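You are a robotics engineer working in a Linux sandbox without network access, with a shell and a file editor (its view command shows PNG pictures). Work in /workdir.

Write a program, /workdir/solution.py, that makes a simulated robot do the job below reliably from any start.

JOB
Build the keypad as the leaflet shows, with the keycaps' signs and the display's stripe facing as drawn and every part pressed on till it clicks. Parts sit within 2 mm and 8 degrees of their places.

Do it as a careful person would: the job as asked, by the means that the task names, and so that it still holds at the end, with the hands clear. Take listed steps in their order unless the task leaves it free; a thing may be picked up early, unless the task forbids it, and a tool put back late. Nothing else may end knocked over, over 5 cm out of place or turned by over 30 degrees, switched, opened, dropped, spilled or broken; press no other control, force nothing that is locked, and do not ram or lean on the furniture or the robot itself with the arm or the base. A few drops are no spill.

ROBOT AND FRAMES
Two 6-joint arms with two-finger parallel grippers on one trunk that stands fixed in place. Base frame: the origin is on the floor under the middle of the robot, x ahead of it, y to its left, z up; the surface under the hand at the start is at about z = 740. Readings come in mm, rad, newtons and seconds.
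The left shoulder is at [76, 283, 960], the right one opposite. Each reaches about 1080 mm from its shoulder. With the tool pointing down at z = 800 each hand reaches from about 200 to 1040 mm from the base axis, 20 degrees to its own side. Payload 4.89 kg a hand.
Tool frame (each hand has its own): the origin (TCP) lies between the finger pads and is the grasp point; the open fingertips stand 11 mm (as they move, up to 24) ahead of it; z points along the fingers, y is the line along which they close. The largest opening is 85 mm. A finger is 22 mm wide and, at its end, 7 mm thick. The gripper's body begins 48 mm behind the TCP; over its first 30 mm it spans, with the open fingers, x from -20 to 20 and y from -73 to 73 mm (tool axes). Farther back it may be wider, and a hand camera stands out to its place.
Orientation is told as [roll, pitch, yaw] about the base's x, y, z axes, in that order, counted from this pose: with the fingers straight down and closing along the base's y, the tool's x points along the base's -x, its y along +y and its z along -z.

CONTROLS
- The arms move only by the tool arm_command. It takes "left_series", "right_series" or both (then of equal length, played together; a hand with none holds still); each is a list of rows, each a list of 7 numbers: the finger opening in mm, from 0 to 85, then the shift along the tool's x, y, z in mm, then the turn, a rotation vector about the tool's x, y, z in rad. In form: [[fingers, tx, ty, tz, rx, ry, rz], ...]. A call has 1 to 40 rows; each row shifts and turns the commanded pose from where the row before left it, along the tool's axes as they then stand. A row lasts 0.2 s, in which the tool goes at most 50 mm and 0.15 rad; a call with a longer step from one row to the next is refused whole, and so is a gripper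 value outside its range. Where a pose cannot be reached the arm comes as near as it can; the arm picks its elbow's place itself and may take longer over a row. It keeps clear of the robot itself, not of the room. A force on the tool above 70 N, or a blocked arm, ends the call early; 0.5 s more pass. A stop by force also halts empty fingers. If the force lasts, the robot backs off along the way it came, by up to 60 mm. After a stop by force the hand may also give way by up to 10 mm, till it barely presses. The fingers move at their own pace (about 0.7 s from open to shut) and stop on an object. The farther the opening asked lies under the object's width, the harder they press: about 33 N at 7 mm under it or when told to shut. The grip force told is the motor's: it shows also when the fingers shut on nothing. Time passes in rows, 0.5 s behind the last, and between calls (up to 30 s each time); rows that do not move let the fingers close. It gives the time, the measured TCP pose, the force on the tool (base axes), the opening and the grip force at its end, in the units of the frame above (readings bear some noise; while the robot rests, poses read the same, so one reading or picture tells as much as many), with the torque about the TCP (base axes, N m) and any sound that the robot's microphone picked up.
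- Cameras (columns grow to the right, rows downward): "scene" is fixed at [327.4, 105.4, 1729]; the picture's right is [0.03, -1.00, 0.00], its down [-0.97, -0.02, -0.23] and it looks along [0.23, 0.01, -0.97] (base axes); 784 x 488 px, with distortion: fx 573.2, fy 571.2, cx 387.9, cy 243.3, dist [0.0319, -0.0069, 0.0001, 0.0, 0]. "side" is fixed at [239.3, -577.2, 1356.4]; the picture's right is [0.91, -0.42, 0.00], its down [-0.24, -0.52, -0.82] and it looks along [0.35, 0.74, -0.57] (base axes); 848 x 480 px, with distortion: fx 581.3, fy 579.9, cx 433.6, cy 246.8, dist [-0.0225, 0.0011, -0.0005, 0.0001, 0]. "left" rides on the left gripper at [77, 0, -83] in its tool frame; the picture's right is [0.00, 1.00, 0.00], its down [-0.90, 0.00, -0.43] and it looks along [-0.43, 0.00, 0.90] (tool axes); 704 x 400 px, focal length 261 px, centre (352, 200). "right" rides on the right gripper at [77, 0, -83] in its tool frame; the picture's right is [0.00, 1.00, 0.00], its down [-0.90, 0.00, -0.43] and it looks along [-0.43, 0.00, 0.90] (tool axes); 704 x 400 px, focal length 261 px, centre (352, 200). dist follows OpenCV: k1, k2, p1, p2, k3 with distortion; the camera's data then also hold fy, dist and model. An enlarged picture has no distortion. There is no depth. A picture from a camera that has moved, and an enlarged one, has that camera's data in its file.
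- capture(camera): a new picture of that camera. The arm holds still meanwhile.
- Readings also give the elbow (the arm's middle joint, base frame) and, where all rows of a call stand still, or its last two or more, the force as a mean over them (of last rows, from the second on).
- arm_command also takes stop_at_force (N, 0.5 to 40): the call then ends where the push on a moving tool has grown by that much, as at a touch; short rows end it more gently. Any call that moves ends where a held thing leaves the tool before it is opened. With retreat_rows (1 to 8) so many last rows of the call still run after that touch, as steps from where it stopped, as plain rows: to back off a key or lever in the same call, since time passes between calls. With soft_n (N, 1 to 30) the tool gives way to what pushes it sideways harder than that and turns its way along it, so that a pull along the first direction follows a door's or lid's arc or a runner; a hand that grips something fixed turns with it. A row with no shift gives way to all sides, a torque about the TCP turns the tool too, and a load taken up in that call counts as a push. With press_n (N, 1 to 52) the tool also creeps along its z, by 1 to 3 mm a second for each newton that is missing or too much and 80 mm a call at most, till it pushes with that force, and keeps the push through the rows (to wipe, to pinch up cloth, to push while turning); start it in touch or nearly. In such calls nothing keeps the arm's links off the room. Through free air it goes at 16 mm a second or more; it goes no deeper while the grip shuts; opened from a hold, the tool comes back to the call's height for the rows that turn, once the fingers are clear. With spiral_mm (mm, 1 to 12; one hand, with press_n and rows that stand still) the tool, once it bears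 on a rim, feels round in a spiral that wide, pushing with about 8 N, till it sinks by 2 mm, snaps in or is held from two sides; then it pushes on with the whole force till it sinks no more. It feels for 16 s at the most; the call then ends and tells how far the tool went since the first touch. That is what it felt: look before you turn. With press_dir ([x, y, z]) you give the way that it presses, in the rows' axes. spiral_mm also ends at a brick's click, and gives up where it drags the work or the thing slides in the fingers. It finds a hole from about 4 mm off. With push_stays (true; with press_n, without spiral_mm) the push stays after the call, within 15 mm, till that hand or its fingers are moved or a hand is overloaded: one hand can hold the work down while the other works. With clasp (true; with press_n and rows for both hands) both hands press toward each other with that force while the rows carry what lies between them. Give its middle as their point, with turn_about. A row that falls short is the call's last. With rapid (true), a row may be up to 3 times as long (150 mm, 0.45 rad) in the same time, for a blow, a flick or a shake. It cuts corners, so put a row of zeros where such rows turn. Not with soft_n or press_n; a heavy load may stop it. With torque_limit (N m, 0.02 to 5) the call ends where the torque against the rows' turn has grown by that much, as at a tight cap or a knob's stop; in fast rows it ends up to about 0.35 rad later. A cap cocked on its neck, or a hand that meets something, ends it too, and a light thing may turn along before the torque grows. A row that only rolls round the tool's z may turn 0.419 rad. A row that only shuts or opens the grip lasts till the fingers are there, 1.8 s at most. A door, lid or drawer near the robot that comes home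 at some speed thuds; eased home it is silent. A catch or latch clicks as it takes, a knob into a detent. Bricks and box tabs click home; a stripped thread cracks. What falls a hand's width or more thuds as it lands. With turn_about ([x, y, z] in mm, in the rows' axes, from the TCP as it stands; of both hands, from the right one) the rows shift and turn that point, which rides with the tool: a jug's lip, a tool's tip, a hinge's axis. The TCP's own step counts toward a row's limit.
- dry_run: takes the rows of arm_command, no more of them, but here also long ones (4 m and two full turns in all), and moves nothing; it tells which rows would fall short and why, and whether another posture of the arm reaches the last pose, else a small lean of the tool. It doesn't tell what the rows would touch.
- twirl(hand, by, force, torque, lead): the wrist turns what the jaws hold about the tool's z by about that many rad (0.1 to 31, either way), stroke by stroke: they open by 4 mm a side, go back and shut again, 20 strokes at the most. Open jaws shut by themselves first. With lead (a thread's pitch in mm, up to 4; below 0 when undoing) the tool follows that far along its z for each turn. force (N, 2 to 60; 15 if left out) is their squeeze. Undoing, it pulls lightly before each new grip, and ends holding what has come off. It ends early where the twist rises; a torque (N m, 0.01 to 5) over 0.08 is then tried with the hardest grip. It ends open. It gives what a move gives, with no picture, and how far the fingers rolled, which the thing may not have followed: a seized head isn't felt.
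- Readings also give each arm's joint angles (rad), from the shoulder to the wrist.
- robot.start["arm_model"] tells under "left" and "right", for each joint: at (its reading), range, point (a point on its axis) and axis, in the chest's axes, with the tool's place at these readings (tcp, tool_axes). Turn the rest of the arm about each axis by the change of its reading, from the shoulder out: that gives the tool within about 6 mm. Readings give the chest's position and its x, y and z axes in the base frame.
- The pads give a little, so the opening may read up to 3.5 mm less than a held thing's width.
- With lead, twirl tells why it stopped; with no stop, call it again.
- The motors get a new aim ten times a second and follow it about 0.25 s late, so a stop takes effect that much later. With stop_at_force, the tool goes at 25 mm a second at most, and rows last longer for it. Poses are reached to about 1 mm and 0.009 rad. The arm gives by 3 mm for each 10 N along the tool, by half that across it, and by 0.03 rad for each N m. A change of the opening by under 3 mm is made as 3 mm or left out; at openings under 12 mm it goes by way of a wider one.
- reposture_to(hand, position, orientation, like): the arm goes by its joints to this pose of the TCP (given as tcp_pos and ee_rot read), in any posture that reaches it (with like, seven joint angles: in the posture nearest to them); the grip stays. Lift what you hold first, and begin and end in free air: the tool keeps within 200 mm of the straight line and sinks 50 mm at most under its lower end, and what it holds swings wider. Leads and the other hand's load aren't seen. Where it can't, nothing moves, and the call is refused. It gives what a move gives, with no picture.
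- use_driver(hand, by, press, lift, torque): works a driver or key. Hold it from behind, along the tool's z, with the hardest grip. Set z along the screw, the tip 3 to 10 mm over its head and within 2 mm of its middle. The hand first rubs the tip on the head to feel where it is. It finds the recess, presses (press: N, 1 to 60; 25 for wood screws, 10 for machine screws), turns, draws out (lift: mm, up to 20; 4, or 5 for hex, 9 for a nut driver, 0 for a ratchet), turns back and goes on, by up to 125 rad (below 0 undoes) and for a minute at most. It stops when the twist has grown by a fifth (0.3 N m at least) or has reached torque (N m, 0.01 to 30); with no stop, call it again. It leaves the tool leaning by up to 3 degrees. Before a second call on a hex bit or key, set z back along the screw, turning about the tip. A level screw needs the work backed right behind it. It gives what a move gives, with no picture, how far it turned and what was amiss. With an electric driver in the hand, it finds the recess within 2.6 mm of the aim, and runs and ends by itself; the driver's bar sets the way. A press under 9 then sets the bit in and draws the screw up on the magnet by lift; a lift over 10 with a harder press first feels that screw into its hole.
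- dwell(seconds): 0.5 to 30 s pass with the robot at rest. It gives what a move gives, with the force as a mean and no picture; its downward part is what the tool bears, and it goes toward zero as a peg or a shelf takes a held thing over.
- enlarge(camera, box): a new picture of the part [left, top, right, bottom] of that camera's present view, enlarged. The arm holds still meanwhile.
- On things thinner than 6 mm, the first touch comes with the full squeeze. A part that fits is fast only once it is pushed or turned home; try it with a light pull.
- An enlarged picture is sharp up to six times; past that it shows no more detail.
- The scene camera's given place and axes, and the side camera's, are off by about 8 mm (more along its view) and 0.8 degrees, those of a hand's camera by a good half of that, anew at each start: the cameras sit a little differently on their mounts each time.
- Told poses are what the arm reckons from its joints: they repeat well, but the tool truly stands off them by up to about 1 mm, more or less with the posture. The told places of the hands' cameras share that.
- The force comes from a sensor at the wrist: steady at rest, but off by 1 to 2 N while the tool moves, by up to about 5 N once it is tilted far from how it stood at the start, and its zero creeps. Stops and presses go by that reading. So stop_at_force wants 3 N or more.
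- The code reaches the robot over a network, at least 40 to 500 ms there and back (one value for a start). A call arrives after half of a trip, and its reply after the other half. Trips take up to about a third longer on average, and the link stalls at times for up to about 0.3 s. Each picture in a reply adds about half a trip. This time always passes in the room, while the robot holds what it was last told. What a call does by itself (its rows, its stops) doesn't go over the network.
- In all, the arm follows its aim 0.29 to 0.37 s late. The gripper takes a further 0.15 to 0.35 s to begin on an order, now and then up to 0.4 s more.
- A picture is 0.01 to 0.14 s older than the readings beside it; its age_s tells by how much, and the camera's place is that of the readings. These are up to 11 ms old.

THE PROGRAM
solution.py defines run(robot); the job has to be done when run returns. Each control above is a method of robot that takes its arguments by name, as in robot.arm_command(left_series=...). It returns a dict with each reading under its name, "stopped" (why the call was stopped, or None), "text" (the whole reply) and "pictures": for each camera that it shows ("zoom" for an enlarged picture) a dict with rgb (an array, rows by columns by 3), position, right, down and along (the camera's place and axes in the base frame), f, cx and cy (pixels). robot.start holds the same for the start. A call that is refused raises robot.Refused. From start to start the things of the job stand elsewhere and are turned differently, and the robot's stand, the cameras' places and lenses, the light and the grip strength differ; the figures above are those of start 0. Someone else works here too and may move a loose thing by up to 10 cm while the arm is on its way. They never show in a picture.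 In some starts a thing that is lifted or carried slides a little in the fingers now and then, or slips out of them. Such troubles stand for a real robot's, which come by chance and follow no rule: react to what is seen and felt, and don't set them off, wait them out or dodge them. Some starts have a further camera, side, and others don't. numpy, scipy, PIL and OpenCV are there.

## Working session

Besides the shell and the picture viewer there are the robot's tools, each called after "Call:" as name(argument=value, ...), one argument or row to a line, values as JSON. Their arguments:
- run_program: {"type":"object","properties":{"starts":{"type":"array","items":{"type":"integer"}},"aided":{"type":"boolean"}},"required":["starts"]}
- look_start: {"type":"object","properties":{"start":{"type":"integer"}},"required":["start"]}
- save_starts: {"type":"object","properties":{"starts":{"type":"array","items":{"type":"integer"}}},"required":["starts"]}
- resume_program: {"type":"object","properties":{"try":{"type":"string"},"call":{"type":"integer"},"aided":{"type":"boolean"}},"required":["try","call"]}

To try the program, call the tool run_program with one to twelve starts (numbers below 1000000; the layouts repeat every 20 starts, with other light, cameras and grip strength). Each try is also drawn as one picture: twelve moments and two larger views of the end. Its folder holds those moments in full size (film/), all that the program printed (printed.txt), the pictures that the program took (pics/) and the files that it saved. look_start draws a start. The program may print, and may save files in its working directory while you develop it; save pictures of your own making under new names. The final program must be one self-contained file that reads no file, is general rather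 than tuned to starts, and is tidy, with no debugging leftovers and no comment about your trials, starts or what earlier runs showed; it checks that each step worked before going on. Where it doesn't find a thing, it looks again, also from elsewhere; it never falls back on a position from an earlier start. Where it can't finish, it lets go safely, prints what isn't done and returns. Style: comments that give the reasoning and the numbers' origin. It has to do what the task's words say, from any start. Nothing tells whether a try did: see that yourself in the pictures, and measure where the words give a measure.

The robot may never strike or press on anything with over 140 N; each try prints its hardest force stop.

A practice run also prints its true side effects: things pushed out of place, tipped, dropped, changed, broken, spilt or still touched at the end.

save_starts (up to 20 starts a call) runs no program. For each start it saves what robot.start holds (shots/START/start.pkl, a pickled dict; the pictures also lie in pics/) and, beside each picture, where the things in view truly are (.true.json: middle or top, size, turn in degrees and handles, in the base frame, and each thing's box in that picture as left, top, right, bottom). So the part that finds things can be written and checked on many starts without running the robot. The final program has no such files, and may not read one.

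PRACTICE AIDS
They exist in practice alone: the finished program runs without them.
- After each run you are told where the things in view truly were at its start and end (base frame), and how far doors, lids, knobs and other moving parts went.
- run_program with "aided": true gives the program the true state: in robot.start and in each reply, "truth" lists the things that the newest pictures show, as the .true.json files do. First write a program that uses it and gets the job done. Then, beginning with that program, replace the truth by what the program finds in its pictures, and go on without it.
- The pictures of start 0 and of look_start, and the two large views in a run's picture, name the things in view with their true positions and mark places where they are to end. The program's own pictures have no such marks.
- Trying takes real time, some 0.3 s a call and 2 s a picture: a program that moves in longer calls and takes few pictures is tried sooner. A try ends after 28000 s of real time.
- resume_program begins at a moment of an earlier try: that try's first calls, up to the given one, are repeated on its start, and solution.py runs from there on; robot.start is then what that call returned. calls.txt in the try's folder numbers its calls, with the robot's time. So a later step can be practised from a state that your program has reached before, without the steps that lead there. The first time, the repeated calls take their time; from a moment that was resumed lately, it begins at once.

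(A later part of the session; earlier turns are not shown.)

```bash
cd /workdir && cat mk.sh && cat src/a_geometry.py
```

```text
#!/bin/bash
cd /workdir
if [ "$1" = final ]; then cat src/a_geometry.py src/b_vision.py src/c_hand.py src/d_job.py | grep -v '#DBG' > solution.py
else cat src/a_geometry.py src/dbg.py src/b_vision.py src/c_hand.py src/d_job.py $1 > solution.py; fi
python3 -c "import solution"
"""Build the keypad of the leaflet: eight switches, the display, eight keycaps, two knobs.

The hand cameras do all the seeing. The parts are told apart by colour from high up, and
measured close up by laying a model's outline on the edges in the picture. Units are mm, rad
and N. A pose is a 4 x 4 matrix. A part's origin is the middle of its underside; the case's is
the middle of its plate, with x toward the leaflet's right and y toward the display.
"""
import math
from dataclasses import dataclass

import cv2
import numpy as np
from scipy.ndimage import gaussian_filter1d
from scipy.optimize import least_squares
from scipy.spatial.transform import Rotation

QUARTER = math.pi / 2
TABLE_Z = 740.0  # as told; each hand then feels the true height of the case's plate


# ---------------------------------------------------------------- poses

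def pose(at=(0, 0, 0), yaw=0.0, pitch=0.0, roll=0.0):
    result = np.eye(4)
    result[:3, :3] = Rotation.from_euler("xyz", (roll, pitch, yaw)).as_matrix()
    result[:3, 3] = at
    return result


def shifted(frame, x=0.0, y=0.0, z=0.0):
    """The pose moved along the base's axes."""
    return pose((x, y, z)) @ frame


def nudged(frame, change):
    """The pose moved along and turned about its own axes: change is (shift, rotation vector)."""
    step = np.eye(4)
    step[:3, :3] = cv2.Rodrigues(np.asarray(change[3:], float))[0]
    step[:3, 3] = change[:3]
    return frame @ step


def apply(frame, points):
    return np.asarray(points, float) @ frame[:3, :3].T + frame[:3, 3]


def yaw_of(frame):
    return math.atan2(frame[1, 0], frame[0, 0])


def wrap(angle, period=2 * math.pi):
    return (angle + period / 2) % period - period / 2


def apart(a, b):
    """Distance as seen from above."""
    return math.hypot(a[0] - b[0], a[1] - b[1])


inverse = np.linalg.inv


# ---------------------------------------------------------------- the things of the job
# All sizes were measured in calibrated close-ups, to about 0.2 mm.

def level(corners, z):
    return np.c_[np.asarray(corners, float), np.full(len(corners), z)]


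def rectangle(width, depth, z, middle=(0, 0)):
    return level(np.array([[-1, -1], [1, -1], [1, 1], [-1, 1]]) * (width / 2, depth / 2) + middle, z)


def circle(diameter, z, corners=24):
    angles = np.arange(corners) * 2 * math.pi / corners
    return level(np.c_[np.cos(angles), np.sin(angles)] * diameter / 2, z)


def block(*storeys):
    """A convex solid from (width, depth, z) storeys, its upright edges rounded off by 0.3 mm."""
    return np.vstack([rectangle(w - dw, d - dd, z) for w, d, z in storeys
                      for dw, dd in ((0.6, 0), (0, 0.6))])


@dataclass
class Shape:
    solids: list  # convex solids, topmost first: their outlines show
    marks: list  # polygons on the top face
    piece: float = 2.0  # edges are measured in pieces this long


@dataclass(eq=False)
class Kind:
    name: str
    shape: Shape
    colours: dict  # mm^2 of each colour that the part shows from high up
    period: float  # it looks the same after this turn (0: after any turn)
    grip_turn: float  # the fingers can take it again after this turn
    width: float  # between the faces that are gripped
    opening: float  # of the fingers on the way down
    tip_z: float  # height of the fingertips on the part
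    radius: float
    height: float


def keycap(colour, sign, period, colours):
    # With the tips 5.5 mm up the cap, the fingers' thick backs (from 6.5 mm above the tips)
    # pass over the neighbouring caps, while the upright skirt is still held.
    body = block((17.9, 17.9, 0), (17.9, 17.9, 6.9), (15.7, 15.7, 9.9))
    return Kind(colour + " keycap", Shape([body], [level(sign, 10.4)]), colours,
                period, QUARTER, 17.5, 28, 5.5, 12.7, 10.4)


ARROW = [(4.2, 0), (-3.1, 4.2), (-3.1, -4.2)]  # points along the cap's x
CROSS = [(x * c - y * s, x * s + y * c) for c, s in ((1, 0), (0, 1), (-1, 0), (0, -1))
         for x, y in ((4.5, -1.3), (4.5, 1.3), (1.3, 1.3))]
RED = keycap("red", circle(7.5, 0, 14)[:, :2], QUARTER, dict(red=250, white=25))
YELLOW = keycap("yellow", ARROW, 4 * QUARTER, dict(gold=380, sign=30))
WHITE = keycap("white", CROSS, QUARTER, dict(white=300, sign=30))
PURPLE = keycap("purple", rectangle(9.1, 2.7, 0)[:, :2], 2 * QUARTER, dict(purple=260, white=40))
BLUE = keycap("blue", ARROW, 4 * QUARTER, dict(blue=260, white=110))
ORANGE = keycap("orange", ARROW, 4 * QUARTER, dict(orange=340, sign=30))
GREEN = keycap("green", ARROW, 4 * QUARTER, dict(green=280, white=20))
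BLACK = keycap("black", rectangle(6.8, 6.8, 0)[:, :2], QUARTER, dict(dark=230, white=60))

# The fingers hold a switch's housing with their tips 4.5 to 6.8 mm up: lower they meet the
# flange, higher they ride up the taper.
SWITCH = Kind("switch", Shape([block((5.95, 5.95, 11.1), (5.95, 5.95, 13.9), (4.7, 4.7, 15)),
                               block((14.5, 14.5, 6.1), (14.5, 14.5, 8.9), (11.6, 11.6, 11.1)),
                               block((15.5, 15.5, 5), (15.5, 15.5, 6.1)),
                               block((13.5, 13.5, 1), (13.5, 13.5, 5))], []),
              dict(white=135, red=22, dark=5), QUARTER, QUARTER, 14.8, 25, 5.6, 11.0, 15.0)
DISPLAY = Kind("display", Shape([block((43.9, 21.8, 5), (43.9, 21.8, 12.9)),
                                 block((40, 18, 1.4), (40, 18, 5))],
                                [rectangle(40.4, 4.9, 13.8, (0, 7.5))], 3.0),
               dict(dark=600, orange=280), 4 * QUARTER, 2 * QUARTER, 21.9, 32, 7.0, 24.6, 13.8)
KNOB = Kind("knob", Shape([np.vstack([circle(21.4, 0), circle(21.4, 16)])], [], 3.0),
            dict(gold=420), 0.0, QUARTER / 3, 21.2, 32, 7.0, 10.8, 16.0)
KINDS = (SWITCH, DISPLAY, KNOB, RED, YELLOW, WHITE, PURPLE, BLUE, ORANGE, GREEN, BLACK)

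CASE_SIZE = (136.2, 112.1)
CASE_HEIGHT = 19.6
KEYS = [(x, y) for y in (-8, -36) for x in (-40.5, -13.5, 13.5, 40.5)]  # back row first
SLOT = (0, 31)
SHAFTS = [(-46, 31), (46, 31)]
CASE = Shape([], [rectangle(*CASE_SIZE, 0), rectangle(40.4, 18.4, 0, SLOT)]
             + [rectangle(14.2, 14.2, 0, key) for key in KEYS], 5.0)
```

```bash
cd /workdir && cat src/b_vision.py
```

```text
# ---------------------------------------------------------------- measuring in a picture

class View:
    """A picture of a hand camera, with the pose of the hand that took it."""

    def __init__(self, picture, hand):
        self.rgb = picture["rgb"]
        self.lab = cv2.cvtColor(self.rgb.astype("f4") / 255, cv2.COLOR_RGB2Lab)
        self.size = np.array(self.rgb.shape[1::-1])
        self.f = picture["f"]
        self.centre = np.array([picture["cx"], picture["cy"]]) - 0.5  # to pixel middles
        self.hand, self.hand_pose = hand, hand.pose.copy()
        self.hidden = np.zeros(self.rgb.shape[:2], "u1")
        for finger in hand.fingers():
            self.hide(apply(self.hand_pose, finger))

    @property
    def camera(self):
        return self.hand_pose @ self.hand.mount

    def project(self, points):
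        camera = self.camera
        local = (points - camera[:3, 3]) @ camera[:3, :3]
        return local[..., :2] / np.maximum(local[..., 2:], 1) * self.f + self.centre

    def on_level(self, pixels, z):
        """Where the rays through these pixels meet the height z."""
        camera = self.camera
        flat = (np.asarray(pixels, float) - self.centre) / self.f
        rays = flat @ camera[:3, :2].T + camera[:3, 2]
        return camera[:3, 3] + rays * (z - camera[2, 3]) / rays[..., 2:]

    def scale(self, point):
        """Pixels per mm at this point."""
        camera = self.camera
        return self.f / max((point - camera[:3, 3]) @ camera[:3, 2], 1)

    def hide(self, points):
        """Take no edge from what this convex solid covers, nor from just beside it."""
        hull = cv2.convexHull(np.clip(self.project(points), -9000, 9000).astype("i4"))
        cv2.fillConvexPoly(self.hidden, hull, 1)
        cv2.polylines(self.hidden, [hull], True, 1, 7)

    def contains(self, pixels):
        return ((pixels > 6) & (pixels < self.size - 7)).all(-1)

    def shows(self, pixels):
        x, y = np.clip(pixels, 0, self.size - 1).astype(int).T
        return self.contains(pixels) & (self.hidden[y, x] == 0)


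class Overhead(View):
    """A view redrawn as from straight above, 2 mm a pixel: true for all at the middle's height."""

    camera = None

    def __init__(self, view, middle, radius):
        self.camera, self.f = pose(middle + (0, 0, 1000), roll=math.pi), 500
        self.size = np.array([round(radius)] * 2)
        self.centre = self.size / 2
        pixels = view.project(self.on_level(np.indices(self.size)[::-1].transpose(1, 2, 0), middle[2]))
        smooth = cv2.GaussianBlur(view.lab, (0, 0), 0.7 * view.scale(middle))
        self.lab = cv2.remap(smooth, pixels.astype("f4"), None, cv2.INTER_LINEAR, borderMode=cv2.BORDER_REPLICATE)
        self.hidden = (~view.shows(pixels.reshape(-1, 2))).reshape(self.size).astype("u1")


def outline(view, shape, frame, covered_too=False):
    """The two ends (in the shape's frame) of each short piece of edge that the view shows."""
    starts, ends, hulls = [], [], []
    for index, corners in enumerate(shape.solids + shape.marks):
        solid = index < len(shape.solids)
        if solid:
            pixels = view.project(apply(frame, corners)).astype("f4")
            order = cv2.convexHull(pixels, returnPoints=False)[:, 0]
            corners = corners[order]
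        elif (view.camera[:3, 3] - frame[:3, 3]) @ frame[:3, 2] < 0:
            continue
        sides = np.roll(corners, -1, 0) - corners
        lengths = np.linalg.norm(sides, axis=1)
        counts = np.where(lengths < 0.9, 0, np.maximum(1, np.rint(lengths / shape.piece))).astype(int)
        side = np.repeat(np.arange(len(corners)), counts)
        step = sides[side] / counts[side, None]
        middle = corners[side] + step * (np.concatenate([np.arange(n) for n in counts]) + 0.5)[:, None]
        spots = view.project(apply(frame, middle))
        seen = view.contains(spots) if covered_too else view.shows(spots)
        if solid:
            for hull in hulls:
                seen &= [cv2.pointPolygonTest(hull, spot, True) < -2 for spot in spots.tolist()]
            hulls.append(pixels[order])
        starts.append((middle - 0.4 * step)[seen])
        ends.append((middle + 0.4 * step)[seen])
    return np.vstack(starts), np.vstack(ends)


def search(view, shape, frames, radius):
    """Of these poses, each shifted level by up to radius, the one that lies best on edges."""
    origin = frames[0][:3, 3]
    scale = view.scale(origin)
    stride = max(1, round(radius * scale / 45))  # keeps the shifts to about 90 x 90
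    steps = math.ceil(radius * scale / stride)
    smooth = cv2.GaussianBlur(view.lab, (0, 0), max(1.2, stride, 0.25 * scale))
    dx, dy = (cv2.Sobel(smooth, cv2.CV_32F, *order) for order in ((1, 0), (0, 1)))
    pad = steps * stride
    strength = []
    for angle in np.arange(8) * math.pi / 8:
        # The root keeps a few strong edges from outvoting many weak ones.
        across = np.sqrt(np.linalg.norm(dx * math.cos(angle) + dy * math.sin(angle), axis=2))
        strength.append(np.pad(across * (view.hidden == 0), pad))
    best, best_score = frames[0], 0
    for frame in frames:
        a, b = (view.project(apply(frame, end)) for end in outline(view, shape, frame, True))
        ways = np.rint((np.arctan2(*(b - a).T[::-1]) + QUARTER) / (math.pi / 8)).astype(int) % 8
        score = np.zeros((2 * steps + 1,) * 2, "f4")
        for way, (x, y) in zip(ways, np.rint((a + b) / 2).astype(int)):
            score += strength[way][y:y + 2 * pad + 1:stride, x:x + 2 * pad + 1:stride]
        score /= len(a) + 5
        if score.max() > best_score:
            row, column = np.unravel_index(score.argmax(), score.shape)
            pixel = view.project(frame[:3, 3]) + np.array([column, row]) * stride - pad
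            best, best_score = frame.copy(), score.max()
            best[:3, 3] = view.on_level(pixel, frame[2, 3])
    return best


class Edges:
    """For each piece of a shape's outline, the colour edge next to it in one view."""

    def __init__(self, view, shape, frame, reach):
        starts, ends = outline(view, shape, frame)
        self.view, self.expected = view, len(starts)
        self.points, self.pixels, self.normals = np.zeros((0, 3)), np.zeros((0, 2)), np.zeros((0, 2))
        if not self.expected:
            return
        a, b = view.project(apply(frame, starts)), view.project(apply(frame, ends))
        normals = (b - a)[:, ::-1] * (1, -1) / np.linalg.norm(b - a, axis=1, keepdims=True)
        offsets = np.arange(-reach - 3, reach + 3.01, 0.5)
        along = a[:, None] + (b - a)[:, None] * np.linspace(0, 1, 5)[:, None]
        samples = along[:, :, None] + normals[:, None, None] * offsets[:, None]
        profiles = cv2.remap(view.lab, samples.reshape(-1, len(offsets), 2).astype("f4"), None,
                             cv2.INTER_LINEAR, borderMode=cv2.BORDER_REPLICATE)
        profiles = profiles.reshape(len(a), 5, -1, 3).mean(1)
        slope = 2 * np.linalg.norm(gaussian_filter1d(profiles, 2, axis=1, order=1), axis=2)
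        peaks = (slope >= np.roll(slope, 1, 1)) & (slope >= np.roll(slope, -1, 1)) & (abs(offsets) <= reach)
        nearness = np.exp(-0.5 * (offsets / (0.8 * reach)) ** 2)
        rows, peak = np.arange(len(a)), np.maximum((slope * peaks * nearness).argmax(1), 1)
        before, top, after = (slope[rows, peak + k] for k in (-1, 0, 1))
        offset = offsets[peak] + 0.25 * (before - after) / np.minimum(before - 2 * top + after, -1e-6)
        found = peaks[rows, peak] & (top > 1.2)  # Lab units per pixel; grain and wood stay under it
        self.points = ((starts + ends) / 2)[found]
        self.pixels = ((a + b) / 2 + normals * offset[:, None])[found]
        self.normals = normals[found]

    def misses(self, frame):
        """How far (pixels) the outline at this pose lies from the edges."""
        return ((self.view.project(apply(frame, self.points)) - self.pixels) * self.normals).sum(1)


def fit(views, shape, frame, doubt, reach=1.2):
    """Refine a pose on the edges within reach (mm); also give the share of outline that fits.

    doubt says how far the pose may be off along and about its own axes; 0 holds that fixed.
    """
    doubt = np.asarray(doubt, float)
    free = doubt > 0
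    start, change = frame, np.zeros(6)

    def errors(values):
        change[free] = values
        trial = nudged(start, change)
        return np.concatenate([each.misses(trial) for each in edges] + [values / doubt[free]])

    for share in (1, 0.6, 0.35, 0.25):
        edges = [Edges(view, shape, frame, max(2.0, share * reach * view.scale(frame[:3, 3])))
                 for view in views]
        change[free] = least_squares(errors, change[free], loss="cauchy", f_scale=1.5 * share + 0.3,
                                     x_scale=doubt[free], max_nfev=20).x
        frame = nudged(start, change)
    good = sum((abs(each.misses(frame)) < max(1.0, 0.25 * each.view.scale(frame[:3, 3]))).sum()
               for each in edges)
    return frame, good / max(sum(each.expected for each in edges), 12)


# ---------------------------------------------------------------- telling parts by colour

def tints(view):
    """log(red / green), log(green / blue) and log brightness, less those of the wood around.

    That takes out the camera's cast and the light's fall-off.
    """
    log = np.log(cv2.GaussianBlur(view.rgb.astype("f4"), (0, 0), 0.8) + 4)
    tint = np.dstack([log[..., 0] - log[..., 1], log[..., 1] - log[..., 2], log.mean(2)])
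    woody = (abs(tint[..., 0] - 0.16) < 0.14) & (abs(tint[..., 1] - 0.32) < 0.16) & (tint[..., 2] > 3.8)
    usual = np.median(tint[woody], 0) if woody.sum() > 500 else np.array([0.16, 0.32, 5.0], "f4")
    wood = (np.linalg.norm((tint - usual)[..., :2], axis=2) < 0.1) & (tint[..., 2] > usual[2] - 0.7)

    def spread(image):
        small = cv2.resize(image.astype("f4"), None, fx=1 / 8, fy=1 / 8, interpolation=cv2.INTER_AREA)
        return cv2.GaussianBlur(small, (0, 0), 4)

    local = (spread(tint * wood[..., None]) + 0.002 * usual) / (spread(wood)[..., None] + 0.002)
    return tint - cv2.resize(local, tuple(view.size))


def colour_masks(tint):
    """Limits halfway between the parts' measured tints. Gold covers yellow, and brass in glare."""
    a, b, light = tint.transpose(2, 0, 1)
    return dict(red=(a > 0.4) & (b < 0.15 * a),
                orange=(a > 0.27) & (b > 0.2 * a) & (a > 0.4 * b),
                gold=((b > 0.22) & (a > -0.3) & (a < 0.4 * b)) | ((light > 0.15) & (a < -0.08) & (b > -0.08)),
                green=(a < -0.4) & (b > 0),
                blue=(b < -0.55) & (a < -0.22),
                purple=(b < -0.55) & (a > 0.03),
                white=(abs(a + 0.14) < 0.16) & (b < -0.13) & (b > -0.5) & (light > -0.4),
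                dark=(light < -0.75) & (abs(a + 0.1) < 0.3) & (abs(b + 0.2) < 0.35))


@dataclass(eq=False)
class Sighting:
    kind: Kind
    at: np.ndarray
    failures: int = 0  # vain tries to take it


def patches(view):
    """Each patch that isn't wood, as its rim in pixels; with the picture's tints and colours."""
    tint = tints(view)
    masks = colour_masks(tint)
    foreign = np.any(list(masks.values()), 0) | (tint[..., 1] < -0.15)
    foreign = cv2.morphologyEx(foreign.astype("u1"), cv2.MORPH_CLOSE, np.ones((3, 3)))
    rims = cv2.findContours(foreign * (view.hidden == 0), cv2.RETR_EXTERNAL, cv2.CHAIN_APPROX_NONE)[0]
    return [rim[:, 0] for rim in rims if len(rim) >= 12], tint, masks


def sightings(view):
    """The loose parts that lie whole in the view, named by how much of each colour they show."""
    rims, tint, masks = patches(view)
    result = []
    for rim in rims:
        flat = view.on_level(rim, TABLE_Z + 7)[:, :2].astype("f4")
        middle, sides, _ = cv2.minAreaRect(flat)
        if max(sides) > 65 or min(sides) < 9 or not view.shows(rim).all():
            continue
        inside = cv2.fillConvexPoly(np.zeros_like(view.hidden), cv2.convexHull(rim), 1) > 0
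        area = cv2.contourArea(cv2.convexHull(flat))
        shown = {name: mask[inside].mean() * area for name, mask in masks.items()}
        # A dark sign is too small to keep its tint, but it dims the middle of a bright top.
        x, y = view.project(level(circle(4, 0, 8)[:, :2] + middle, TABLE_Z + 9)).astype(int).T
        dimming = np.percentile(tint[..., 2][inside], 75) - tint[y, x, 2].min()
        shown["sign"] = 30 * (dimming > 0.6 and shown["dark"] < 0.2 * area)
        kind = min(KINDS, key=lambda k: sum((math.sqrt(shown[name]) - math.sqrt(k.colours.get(name, 0))) ** 2
                                            for name in shown))
        result.append(Sighting(kind, np.array(middle)))
    return result
```

```bash
cd /workdir && cat src/c_hand.py
```

```text
# ---------------------------------------------------------------- one arm

TIPS = 24.2  # the fingertips stand this far ahead of the TCP at small openings (found by touch)
TOOL_AXES = np.array([-1.0, 1.0, -1.0])  # the tool's axes in the hand's frame


class Dropped(Exception):
    """A part has slipped out of the fingers."""


class Hand:
    """An arm. Its frame lies between the fingertips: z up the fingers, y along their closing
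    line, x away from the camera. With the fingers straight down, only its yaw is left."""

    def __init__(self, robot, side):
        self.robot, self.side = robot, side
        self.sign = 1 if side == "left" else -1
        self.read(robot.start)
        self.aim, self.yaw = self.pose.copy(), yaw_of(self.pose)
        self.opening = min(self.gap, 85.0)
        told = robot.start["pictures"][side]
        camera = pose(told["position"])
        camera[:3, :3] = Rotation.from_matrix(np.array([told[k] for k in ("right", "down", "along")]).T).as_matrix()
        self.mount = inverse(self.pose) @ camera  # up to 10 mm off until it is calibrated
        self.lens = told["f"], np.array([told["cx"], told["cy"]])
        self.plate_z = TABLE_Z + CASE_HEIGHT
        self.calibrated = False
        self.holding = False
        self.clicks = 0  # parts heard to snap home, less those heard to pop out again

    def read(self, reply):
        roll, pitch, yaw = reply[self.side + "_ee_rot"]
        self.pose = pose(reply[self.side + "_tcp_pos"], yaw, pitch, roll) @ pose((0, 0, -TIPS))
        self.gap = reply[self.side + "_finger_gap"]
        self.force = np.array(reply[self.side + "_ft_force"])

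    @property
    def at(self):
        return self.pose[:3, 3]

    def fingers(self):
        """The pads (7 mm thick) and their backs (13 mm) as convex solids in the hand's frame."""
        inner = self.gap / 2
        lift = np.interp(self.gap, (22, 40, 60, 85), (0, 1.5, 5.5, 13))  # they swing up as they open
        return [np.array([(x, side * (inner + out), z + lift) for x in (-11, 11) for out, z in profile])
                for side in (-1, 1)
                for profile in (((0, 0), (7, 0), (7, 45), (0, 45)), ((5, 6), (11, 6), (14, 12), (16, 50), (5, 50)),
                                ((5, 34), (20, 34), (60 - inner, 66), (-inner, 66)))]

    def wrist_yaw(self, at, yaw):
        """yaw, give or take full turns, nearest the middle of the wrist's range over this point."""
        middle = math.atan2(at[1] - 283 * self.sign, at[0] - 76)  # the way from the shoulder
        return middle + wrap(yaw - middle)

    def twist(self, at, yaw):
        """How far the wrist stands from its middle there; it reaches 3.05 rad."""
        return abs(wrap(yaw - math.atan2(at[1] - 283 * self.sign, at[0] - 76)))

    def command(self, rows, **options):
        reply = self.robot.arm_command(**{self.side + "_series": [[float(v) for v in row] for row in rows]},
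                                       **options)
        self.read(reply)
        heard = str(reply.get("heard"))
        self.clicks += heard.count("snap") + heard.count("click") - heard.count("pop")
        dbg_call(self, rows, options, reply)  #DBG
        return reply

    def move(self, target, opening=None, step=45.0, **options):
        """Go straight to a pose, at most step mm a row; True if nothing stopped the hand."""
        if opening is not None:
            self.opening = opening
        tcp = pose((0, 0, TIPS))
        here, there = self.aim @ tcp, target @ tcp
        yaw = self.wrist_yaw(target[:3, 3], yaw_of(target))
        # Yaw and lean are blended apart, so that the wrist never takes the way over its stop.
        leans = [Rotation.from_matrix((pose(yaw=-y) @ frame)[:3, :3]).as_rotvec()
                 for y, frame in ((self.yaw, here), (yaw, there))]
        turn = abs(yaw - self.yaw) + np.linalg.norm(leans[1] - leans[0])
        count = min(40, max(1, math.ceil(np.linalg.norm(there[:3, 3] - here[:3, 3]) / step), math.ceil(turn / 0.14)))
        rows, last = [], here
        for share in np.arange(1, count + 1) / count:
            frame = nudged(pose(here[:3, 3] + share * (there[:3, 3] - here[:3, 3]), self.yaw + share * (yaw - self.yaw)),
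                           np.r_[0, 0, 0, leans[0] + share * (leans[1] - leans[0])])
            change = inverse(last) @ frame
            rows.append([self.opening, *change[:3, 3] * TOOL_AXES,
                         *Rotation.from_matrix(change[:3, :3]).as_rotvec() * TOOL_AXES])
            last = frame
        reply = self.command(rows, **options)
        self.aim, self.yaw = target.copy(), yaw
        self.follow_readings(0 if reply["stopped"] else 1)
        self.check_hold()
        return not reply["stopped"]

    def check_hold(self):
        if self.holding and self.gap < 3:
            self.holding = False
            raise Dropped

    def settle(self, target, **options):
        """Move, then aim off by what is left: the arm only stops on a grid of about 1 mm."""
        free = self.move(target, **options)
        for _ in range(2):
            miss = target[:3, 3] - self.at
            if not free or abs(miss).max() < 0.6:
                break
            free = self.move(shifted(self.aim, *(0.8 * miss * (abs(miss) >= 0.6))))
        return free

    def follow_readings(self, slack):
        """Rows are steps from the commanded pose, which isn't told. Keep the reckoning of it
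        within the 0.7 mm and 0.007 rad by which the arm may stand off it (times slack)."""
        if slack and np.linalg.norm(self.force) > 4:
            return  # the arm is giving under a load
        off = inverse(self.pose) @ self.aim
        change = np.r_[off[:3, 3], Rotation.from_matrix(off[:3, :3]).as_rotvec()]
        limit = slack * np.repeat((0.7, 0.007), 3)
        self.aim = nudged(self.pose, np.clip(change, -limit, limit))
        self.yaw = self.wrist_yaw(self.at, yaw_of(self.aim))

    def grip(self, opening):
        self.opening = opening
        self.command([[opening, 0, 0, 0, 0, 0, 0]])
        self.holding = opening == 0 and self.gap > 3

    def touch(self, depth):
        """Go down by at most depth, slowly; True if the hand met something."""
        return not self.move(shifted(self.aim, z=-depth), step=1.5, stop_at_force=6)

    def feel_round(self):
        """Let a part that stands on a rim find its way in."""
        self.command([[self.opening, 0, 0, 0, 0, 0, 0]] * 3, press_n=10, spiral_mm=2.5)
        self.follow_readings(0)
        self.check_hold()

    def press(self, clicks, floor):
        """Push down until so many clicks are counted, with 38 N at most and no lower than floor.

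        The arm is a spring that pushes outward with a third of its load, enough to drag the
        case or to pry a switch loose. So each step (1.7 mm, 4.5 N) also gives way sideways.
        """
        for _ in range(14):
            if self.clicks >= clicks or self.force[2] > 38 or self.at[2] < floor:
                break
            self.move(shifted(self.aim, *(0.13 * self.force[:2]), -1.7))
        self.move(self.pose if self.force[2] > 4 else self.aim)

    def look(self, point, zoom):
        """An enlarged picture round a point."""
        f, centre = self.lens
        local = apply(inverse(self.pose @ self.mount), point)
        half = centre / zoom
        middle = np.clip(local[:2] / local[2] * f + centre, half, 2 * centre - half)
        return self.enlarge([*(middle - half), *(middle + half)])

    def enlarge(self, box):
        reply = self.robot.enlarge(camera=self.side, box=[float(v) for v in box])
        dbg_view(self, reply["pictures"]["zoom"])  #DBG
        return View(reply["pictures"]["zoom"], self)
```

```bash
cd /workdir && cat src/d_job.py
```

```text
# ---------------------------------------------------------------- the job

@dataclass
class Step:
    kind: Kind
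    seat: np.ndarray  # the part's pose in the case's frame, once it is home
    entry: float  # it meets its hole, stem or shaft this far above the seat
    label: str


def plan():
    """The leaflet's steps 2 to 7, in their order. The heights were felt on the case."""
    steps = [Step(SWITCH, pose((*key, -5.0)), 5.0, f"switch {n + 1}") for n, key in enumerate(KEYS)]
    steps.append(Step(DISPLAY, pose((*SLOT, -5.0)), 5.0, "display"))  # stripe toward the back edge
    caps = ((RED, 0), (YELLOW, 1), (WHITE, 0), (PURPLE, 0), (BLUE, 2), (ORANGE, -1), (GREEN, 0), (BLACK, 0))
    steps += [Step(kind, pose((*key, 6.4), turns * QUARTER), 3.6, kind.name)
              for key, (kind, turns) in zip(KEYS, caps)]
    return steps + [Step(KNOB, pose((*shaft, 2.0)), 11.5, side + " knob")
                    for shaft, side in zip(SHAFTS, ("left", "right"))]


class Trouble(Exception):
    """A step can't be finished."""


TRAVEL_Z = TABLE_Z + 52  # fingertips; a held part then clears the finished keypad (38) by 7 mm


def body(kind, frame):
    return apply(frame, np.vstack(kind.shape.solids))


def turns(kind, step=0.1):
    """The yaws at which a part looks different."""
    return np.arange(0, kind.period or step, step)


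class Job:
    def __init__(self, robot):
        self.hands = Hand(robot, "left"), Hand(robot, "right")
        self.active = None
        self.case = None
        self.case_lost = False
        self.loose = []
        self.leaflet = np.zeros((0, 2))
        self.done = []

    # ------------------------------------------------------------ getting about

    def rise(self, hand):
        if hand.at[2] < TRAVEL_Z - 2:
            hand.move(shifted(hand.aim, z=TRAVEL_Z - hand.at[2]))

    def park(self, hand):
        self.rise(hand)
        hand.move(pose((430, 400 * hand.sign, TABLE_Z + 260)))

    def use(self, hand):
        """One hand works at a time; the other waits high up on its own side."""
        if self.active is not hand:
            self.park(self.hands[hand is self.hands[0]])
            self.active = hand
        self.rise(hand)
        return hand

    def hand_for(self, at):
        """The hand of that side, but no change of hands for a part near the middle."""
        if self.active and at[1] * self.active.sign > -60:
            return self.active
        return self.hands[int(at[1] < 0)]

    # ------------------------------------------------------------ looking round

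    def survey(self):
        """From 316 mm up, two pictures a hand cover the table as far as the arms reach."""
        if self.active:
            self.park(self.active)
        self.active, views = None, []
        for x in (680, 420):
            for hand in self.hands:
                hand.move(pose((x, 230 * hand.sign, TABLE_Z + 316)), opening=85)
                views.append(hand.enlarge([132, 0, 572, 250]))  # the part above the fingers
        return views

    def note(self, view):
        """Bring the list of loose parts up to date with a view."""
        seen = [s for s in sightings(view) if self.case_clearance(s.at) > 0]

        def stale(old):
            ring = level(circle(70, 0, 12)[:, :2] + old.at, TABLE_Z + 7)
            return view.shows(view.project(ring)).all() or any(apart(old.at, s.at) < 20 for s in seen)

        for new in seen:
            new.failures = sum(old.failures for old in self.loose if apart(old.at, new.at) < 10)
        self.loose = [old for old in self.loose if not stale(old)] + seen

    def case_clearance(self, at):
        local = apply(inverse(self.case), (*at[:2], 0))[:2]
        beyond = abs(local) - np.array(CASE_SIZE) / 2
        return np.linalg.norm(np.maximum(beyond, 0)) + min(beyond.max(), 0)

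    def measure_case(self, view, guess, doubt):
        """The case's pose if enough of its edges fit near the guess, else None."""
        covered = view.hidden.copy()
        for step in self.done:
            view.hide(body(step.kind, guess @ step.seat))
        frame, share = fit([view], CASE, guess, doubt, 2.5)
        pieces = len(outline(view, CASE, frame)[0])
        view.hidden = covered
        print("case", P6(guess), P6(frame), round(share, 2), pieces)  #DBG
        return frame if share > 0.7 and pieces > 25 else None

    def search_case(self, view, near, radius):
        """Look for the case within radius of a point."""
        # A built-up case is nearly the same after half a turn, but a push never turns it that far.
        yaws = np.arange(0, 360, 3) if self.case is None else math.degrees(yaw_of(self.case)) + np.arange(-75, 76, 3)
        middle = np.r_[near[:2], view.hand.plate_z]
        guess = search(Overhead(view, middle, radius + 110), CASE, [pose(middle, a) for a in np.radians(yaws)], radius)
        if view.hand.calibrated:
            return self.measure_case(view, guess, (3, 3, 0.5, 0, 0, 0.05))
        guess = search(view, CASE, [nudged(guess, (0, 0, z, 0, 0, a)) for z in range(-12, 13, 4)
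                                    for a in np.linspace(-0.04, 0.04, 5)], 12)
        return self.measure_case(view, guess, (5, 5, 10, 0.03, 0.03, 0.1))

    def find_case(self, views):
        """Try the large patches of the survey's views for the case. The rest is the leaflet."""
        large = []
        for view in views:
            for rim in patches(view)[0]:
                flat = view.on_level(rim, TABLE_Z)[:, :2]
                middle, sides, _ = cv2.minAreaRect(flat.astype("f4"))
                if max(sides) > 90 and min(sides) > 20 and abs(middle[1]) < 450 and middle[0] > 280:  # not the floor
                    large.append((view, flat, middle, sides))
        large.sort(key=lambda patch: abs(patch[3][0] * patch[3][1] - 20000))  # the case's area, sides included
        for view, _, middle, _ in large:
            frame = self.search_case(view, middle, 70)
            if frame is not None:
                self.case = pose(np.r_[frame[:2, 3], view.hand.plate_z], yaw_of(frame))
                others = [flat[::5] for _, flat, middle, _ in large if self.case_clearance(middle) > 20 and middle[0] > 650]
                self.leaflet = np.vstack([self.leaflet] + others)
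                print("leaflet", self.leaflet.min(0) if len(self.leaflet) else None)  #DBG
                return True
        return False

    def sight_case(self, hand, view):
        """The case's pose in a view taken over it, also if someone has pushed it meanwhile."""
        frame = self.measure_case(view, self.case, (3, 3, 0.5, 0, 0, 0.05)) if hand.calibrated else None
        if frame is None:
            frame = self.search_case(view, self.case[:2, 3], 110)
        return frame

    def refind_case(self, hand):
        """Look for the case from higher up, where 100 mm to any side is still in the picture."""
        self.rise(hand)
        for height in (170, 290):
            at = self.case[:3, 3]
            hand.move(pose((min(at[0] + 30, self.leaflet_foot(at[1]) - 40), at[1], at[2] + height)))
            frame = self.search_case(hand.look(at, 1.3), at, height - 30)
            if frame is not None:
                self.case, self.case_lost = pose(np.r_[frame[:2, 3], hand.plate_z], yaw_of(frame)), False
                return
        raise Trouble("the case is no longer to be found")

    # ------------------------------------------------------------ calibrating a hand's camera

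    def fit_mount(self, hand):
        """Find the camera's place on the hand from four views of the case, all but its height."""
        sights = []
        for yaw, offset, zoom in ((0, (25, 0, 130), 1.7), (-1.1, (20, 25, 75), 1.5),
                                  (0, (0, -30, 50), 1.5), (1.1, (20, 0, 75), 1.5)):
            top = self.case[:3, 3]
            hand.move(pose(top, yaw) @ pose(offset), opening=85)
            view = hand.look(top, zoom)
            frame = self.sight_case(hand, view)
            if frame is None:
                self.refind_case(hand)
                return False
            self.case = pose(np.r_[frame[:2, 3], top[2]], yaw_of(frame))
            if apart(top, frame[:2, 3]) > 25:  # more than the camera's error: it has been pushed
                return False
            sights.append(Edges(view, CASE, frame, 2.0))
        told = hand.mount

        def errors(values):
            hand.mount = nudged(told, values[:6])
            return [edges.misses(nudged(self.case, (*values[6:8], 0, 0, 0, values[8]))) for edges in sights]

        values = np.zeros(9)
        for loss in ("linear", "cauchy"):
            values = least_squares(lambda v: np.concatenate(errors(v)), values, x_scale="jac", loss=loss, f_scale=0.3).x
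        print("cal", values, np.array([np.median(abs(e)) for e in errors(values)]))  #DBG
        if max(np.median(abs(misses)) for misses in errors(values)) > 0.7:  # pixels; 0.2 is usual
            hand.mount = told
            return False
        self.case = nudged(self.case, (*values[6:8], 0, 0, 0, values[8]))
        return True

    def feel_plate(self, hand):
        """Touch the bare strip between the keys and the slot, which fixes the camera's height."""
        spot = apply(self.case, (0, 10.5, 0))
        above = pose(spot + (0, 0, 30), wrap(yaw_of(self.case), math.pi))
        hand.move(above, opening=0)
        touched = not hand.move(shifted(above, z=-42), step=1.5, stop_at_force=4)
        felt = hand.at[2]
        hand.move(above)
        frame = self.measure_case(hand.look(self.case[:3, 3], 1.4), self.case, (3, 3, 0.5, 0, 0, 0.05))
        if not touched or frame is None or apart(frame[:2, 3], self.case[:2, 3]) > 2:
            self.refind_case(hand)  # the case has been pushed, so the touch may have been elsewhere
            return False
        hand.mount = shifted(hand.mount, z=felt - hand.plate_z)
        hand.plate_z = self.case[2, 3] = felt
        print("plate", P6(self.case), "mount", P6(hand.mount))  #DBG
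        return True

    def calibrate(self, hand):
        self.use(hand)
        self.case[2, 3] = hand.plate_z
        hand.calibrated = any(self.fit_mount(hand) for _ in range(4))
        if not (hand.calibrated and any(self.feel_plate(hand) for _ in range(3))):
            raise Trouble(f"the {hand.side} hand's camera couldn't be calibrated on the case")

    # ------------------------------------------------------------ taking a part

    def leaflet_foot(self, y):
        beside = self.leaflet[abs(self.leaflet[:, 1] - y) < 60]
        return beside[:, 0].min() if len(beside) else math.inf

    def camera_clearance(self, at, yaw):
        """Room between the leaflet and the camera, which stands out 100 mm from the fingers,
        90 mm up, where the leaning leaflet is 35 mm behind its foot."""
        camera = np.asarray(at[:2]) - 100 * np.array([math.cos(yaw), math.sin(yaw)])
        return self.leaflet_foot(camera[1]) + 35 - camera[0]

    def awkwardness(self, hand, at, yaw):
        twist = hand.twist(at, yaw)
        return 0.3 * twist + 100 * (twist > 2.9) + 2 * max(0, 15 - self.camera_clearance(at, yaw))

    def finger_clearance(self, sighting, grasp):
        """Room between the open fingers and the case or the other loose parts."""
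        half = sighting.kind.opening / 2
        rim = apply(grasp, [(x, side * (half + out), 0) for x in (-11, 0, 11) for out in (0, 13) for side in (-1, 1)])
        gaps = [apart(point, other.at) - other.kind.radius for point in rim for other in self.loose
                if apart(other.at, sighting.at) > 8]
        return min(gaps + [self.case_clearance(point) for point in rim])

    def placings(self, hand, step, held):
        """The cheapest of the hand's poses that put the held part on its seat, with its cost."""
        period = step.kind.period or QUARTER
        options = []
        for turn in np.arange(0, 2 * math.pi - 0.01, period):
            seat = step.seat @ pose(yaw=turn)
            target = self.case @ seat @ inverse(held)
            across = abs(math.sin(yaw_of(target) - yaw_of(self.case)))  # rows are the wider apart
            options.append((self.awkwardness(hand, target[:3, 3], yaw_of(target)) + 2 * across * (step.kind.grip_turn == QUARTER), seat))
        return min(options, key=lambda option: option[0])

    def choose_grasp(self, hand, step, sighting, frame):
        def cost(grasp):
            held = inverse(grasp) @ frame
            return (self.awkwardness(hand, grasp[:3, 3], yaw_of(grasp)) + self.placings(hand, step, held)[0]
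                    + 0.5 * max(0, 5 - self.finger_clearance(sighting, grasp)))

        kind = step.kind
        return min((frame @ pose((0, 0, kind.tip_z), turn) for turn in np.arange(0, 2 * math.pi - 0.01, kind.grip_turn)),
                   key=cost)

    def take(self, hand, step, sighting):
        """Measure the part close up and grip it. Gives its pose in the hand, or None."""
        kind = step.kind
        foot = np.r_[sighting.at, hand.plate_z - CASE_HEIGHT]
        hand.move(pose((*sighting.at, TABLE_Z + 68)), opening=kind.opening)
        wide = hand.look(foot, 2.2)
        self.note(wide)
        here = [s for s in self.loose if s.kind is kind and apart(s.at, foot) < 25]
        print("wide", [(s.kind.name, s.at) for s in sightings(wide)])  #DBG
        if not here:
            return None
        sighting = min(here, key=lambda s: apart(s.at, foot))
        sighting.failures += 1
        foot[:2] = sighting.at
        frame = search(wide, kind.shape, [pose(foot, a) for a in turns(kind)], 6)
        spin = 0.1 if kind.period else 0
        frame, share = fit([wide], kind.shape, frame, (3, 3, 0, 0, 0, spin))
        print("first", P6(frame), round(share, 2))  #DBG
        if share < 0.6:
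            return None
        grasp = self.choose_grasp(hand, step, sighting, frame)
        print("clear", round(self.finger_clearance(sighting, grasp), 1))  #DBG
        hand.move(shifted(grasp, z=TRAVEL_Z - grasp[2, 3]))
        hand.move(shifted(grasp, z=foot[2] + 32 - grasp[2, 3]))
        close = hand.look(foot + (0, 0, 7), 3.5 if kind is DISPLAY else 5)
        better, share = fit([close], kind.shape, frame, (2, 2, 0, 0, 0, spin), 1.6)
        print("second", P6(better), round(share, 2))  #DBG
        if share < 0.6:
            return None
        if not hand.settle(better @ inverse(frame) @ grasp, step=5, stop_at_force=8):
            return None
        hand.grip(0)
        held = inverse(hand.pose) @ better
        held[1, 3] = 0  # the fingers have centred it
        if abs(hand.gap - kind.width) > 1.2:
            hand.grip(kind.opening)
            return None
        self.loose.remove(sighting)
        return held

    def look_down(self, hand, at, height=200):
        self.rise(hand)
        hand.move(pose((*at[:2], TABLE_Z + height)), opening=85)
        self.note(hand.enlarge([132, 0, 572, 250]))

    def fetch(self, step):
        for attempt in range(5):
            known = [s for s in self.loose if s.kind is step.kind]
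            if not known:
                print("EVENT survey")  #DBG
                for view in self.survey():
                    self.note(view)
                continue
            sighting = min(known, key=lambda s: (s.failures, self.hand_for(s.at) is not self.active,
                                                 apart(s.at, self.case[:2, 3])))
            hand = self.use(self.hand_for(sighting.at))
            held = self.take(hand, step, sighting)
            if held is not None:
                return hand, held
            print("EVENT take failed")  #DBG
            self.look_down(hand, sighting.at, 230)
        raise Trouble("it wasn't found, or couldn't be gripped")

    def free_spot(self, hand, room):
        """The nearest place on the table with this much room, well in reach and short of the leaflet."""
        def cost(spot):
            gaps = [self.case_clearance(spot), self.leaflet_foot(spot[1]) - spot[0]]
            gaps += [apart(spot, other.at) - other.kind.radius for other in self.loose]
            return apart(spot, hand.at) + 20 * max(0, room - min(gaps))

        return min(((x, y * hand.sign) for x in range(360, 701, 10) for y in range(-60, 361, 10)), key=cost)

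    def put_down(self, hand, kind):
        """Set the held part on a free spot, to be taken afresh."""
        self.rise(hand)
        spot = self.free_spot(hand, 45)
        print("EVENT put down", spot)  #DBG
        hand.move(pose((*spot, TRAVEL_Z), hand.yaw), step=25)
        hand.move(shifted(hand.aim, z=-30), step=5, stop_at_force=6)
        hand.touch(24)
        hand.grip(hand.gap + 10)
        self.loose.append(Sighting(kind, np.array(spot, float)))
        self.rise(hand)

    # ------------------------------------------------------------ mounting a part

    def in_hand(self, hand, kind, held):
        """The part's pose in the hand, or None if it has slid or turned in the fingers.

        One camera can hardly tell a shift along its view, so the height stays as gripped.
        """
        view = hand.look(hand.at, 3.5 if kind is DISPLAY else 5)
        frame, share = fit([view], kind.shape, hand.pose @ held, (1.5, 1.5, 0, 0, 0, 0))
        print("held", P6(held), P6(inverse(hand.pose) @ frame), round(share, 2))  #DBG
        steady = share > 0.6 and apart(frame[:2, 3], (hand.pose @ held)[:2, 3]) < 1.5
        if not steady: print("EVENT slid", P6(held), P6(inverse(hand.pose) @ frame), round(share, 2))  #DBG
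        return inverse(hand.pose) @ frame if steady and abs(hand.gap - kind.width) < 1.5 else None

    def over_seat(self, seat, held, height):
        """The upright pose of the hand that has the held part this high over its seat."""
        frame = self.case @ seat @ inverse(held)
        upright = pose(frame[:3, 3], yaw_of(frame))
        return shifted(upright, *(apply(self.case, seat[:3, 3] + (0, 0, height)) - apply(upright, held[:3, 3])))

    def bring(self, hand, step, held):
        """Carry the part to just over its place, and measure it and the case there.

        Gives the seat and the part's pose in the hand, or None if the part has to be put down.
        """
        for _ in range(3):
            seat = self.placings(hand, step, held)[1]
            above = self.over_seat(seat, held, step.entry + 6)
            self.rise(hand)
            hand.move(shifted(above, z=TRAVEL_Z - above[2, 3]), step=25)
            arrived = hand.move(above, step=5, stop_at_force=6)
            held = self.in_hand(hand, step.kind, held)
            if held is None:
                return None
            view = hand.look(self.case[:3, 3], 1.4)
            view.hide(body(step.kind, hand.pose @ held))
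            case = self.measure_case(view, self.case, (3, 3, 0.5, 0, 0, 0.05))
            if case is not None and arrived:
                self.case = case
                return seat, held
            print("EVENT case moved", arrived)  #DBG
            self.rise(hand)
            view = hand.look(self.case[:3, 3], 1)
            view.hide(body(step.kind, hand.pose @ held))
            case = self.search_case(view, self.case[:2, 3], 110)
            if case is None:
                self.case_lost = True
                return None
            self.case = case
        return None

    def insert(self, hand, step, seat, held):
        """Set the part in and press it. True if it is in its place, if perhaps not yet home."""
        home = self.over_seat(seat, held, 0)[2, 3]
        wanted = hand.clicks + 1
        hand.settle(self.over_seat(seat, held, step.entry + 2), stop_at_force=6)
        hand.touch(step.entry + 5)
        print("touch", P6(inverse(self.case @ seat) @ hand.pose @ held))  #DBG
        if hand.at[2] > home + 2.6:  # a part that has gone in waits 1 to 2 mm over its seat
            print("on rim", P6(inverse(self.case @ seat) @ hand.pose @ held))  #DBG
            hand.feel_round()
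        if hand.at[2] > home + 2.6:
            print("EVENT still on rim")  #DBG
            return False
        hand.press(wanted, home - 2)
        print("pressed", P6(inverse(self.case @ seat) @ hand.pose @ held), hand.clicks - wanted)  #DBG
        return hand.clicks >= wanted or hand.at[2] < home + 0.5

    def press_on_top(self, hand, step, clicks):
        """Press a part that is in its place with the shut fingertips."""
        top = self.case @ step.seat @ pose((0, 0, step.kind.height))
        yaw = hand.yaw
        hand.move(pose(top[:3, 3] + (0, 0, 12), yaw), opening=0)
        hand.move(shifted(hand.aim, z=-4))
        hand.touch(11)
        print("EVENT top press", round(hand.at[2] - top[2, 3], 1))  #DBG
        hand.press(clicks, top[2, 3] - 2)
        print("EVENT top pressed", round(hand.at[2] - top[2, 3], 1), hand.clicks - clicks)  #DBG
        home = hand.clicks >= clicks or abs(hand.at[2] - top[2, 3]) < 0.7
        self.rise(hand)
        return home

    def mount(self, step):
        for _ in range(10):
            hand, held = self.fetch(step)
            origin, wanted = hand.at.copy(), hand.clicks + 1
            try:
                placing = self.bring(hand, step, held)
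                if placing is None or not self.insert(hand, step, *placing):
                    self.put_down(hand, step.kind)
                    if self.case_lost:
                        self.refind_case(hand)
                    continue
            except Dropped:
                print("EVENT lost", origin, hand.at, "case", round(self.case_clearance(hand.at)))  #DBG
                before = list(self.loose)
                self.look_down(hand, hand.at + 30 * (origin - hand.at) / max(apart(origin, hand.at), 30))
                print("EVENT new", [(s.kind.name, s.at) for s in self.loose if all(apart(s.at, o.at) > 10 for o in before)])  #DBG
                continue
            hand.grip(hand.gap + 3.6)  # the least that the gripper does; it fits between the caps
            self.rise(hand)
            if hand.clicks >= wanted or self.press_on_top(hand, step, wanted):
                self.done.append(step)
                return
            raise Trouble("it wouldn't click home")
        raise Trouble("it couldn't be brought to its place")

    def build(self, steps):
        views = self.survey()
        if not self.find_case(views):
            raise Trouble("the case wasn't found")
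        for hand in self.hands:
            self.calibrate(hand)
        for view in views:
            self.note(view)
        print(sorted((s.kind.name, s.at.round().tolist()) for s in self.loose))  #DBG
        for step in steps:
            print("=====", step.label); DBG["tag"] = step.label  #DBG
            self.mount(step)


def run(robot):
    job, steps = Job(robot), plan()
    try:
        job.build(steps)
    except Trouble as trouble:
        print("Not finished:", trouble)
    finally:
        dbg_save(job)  #DBG
    for hand in job.hands:
        job.park(hand)
```

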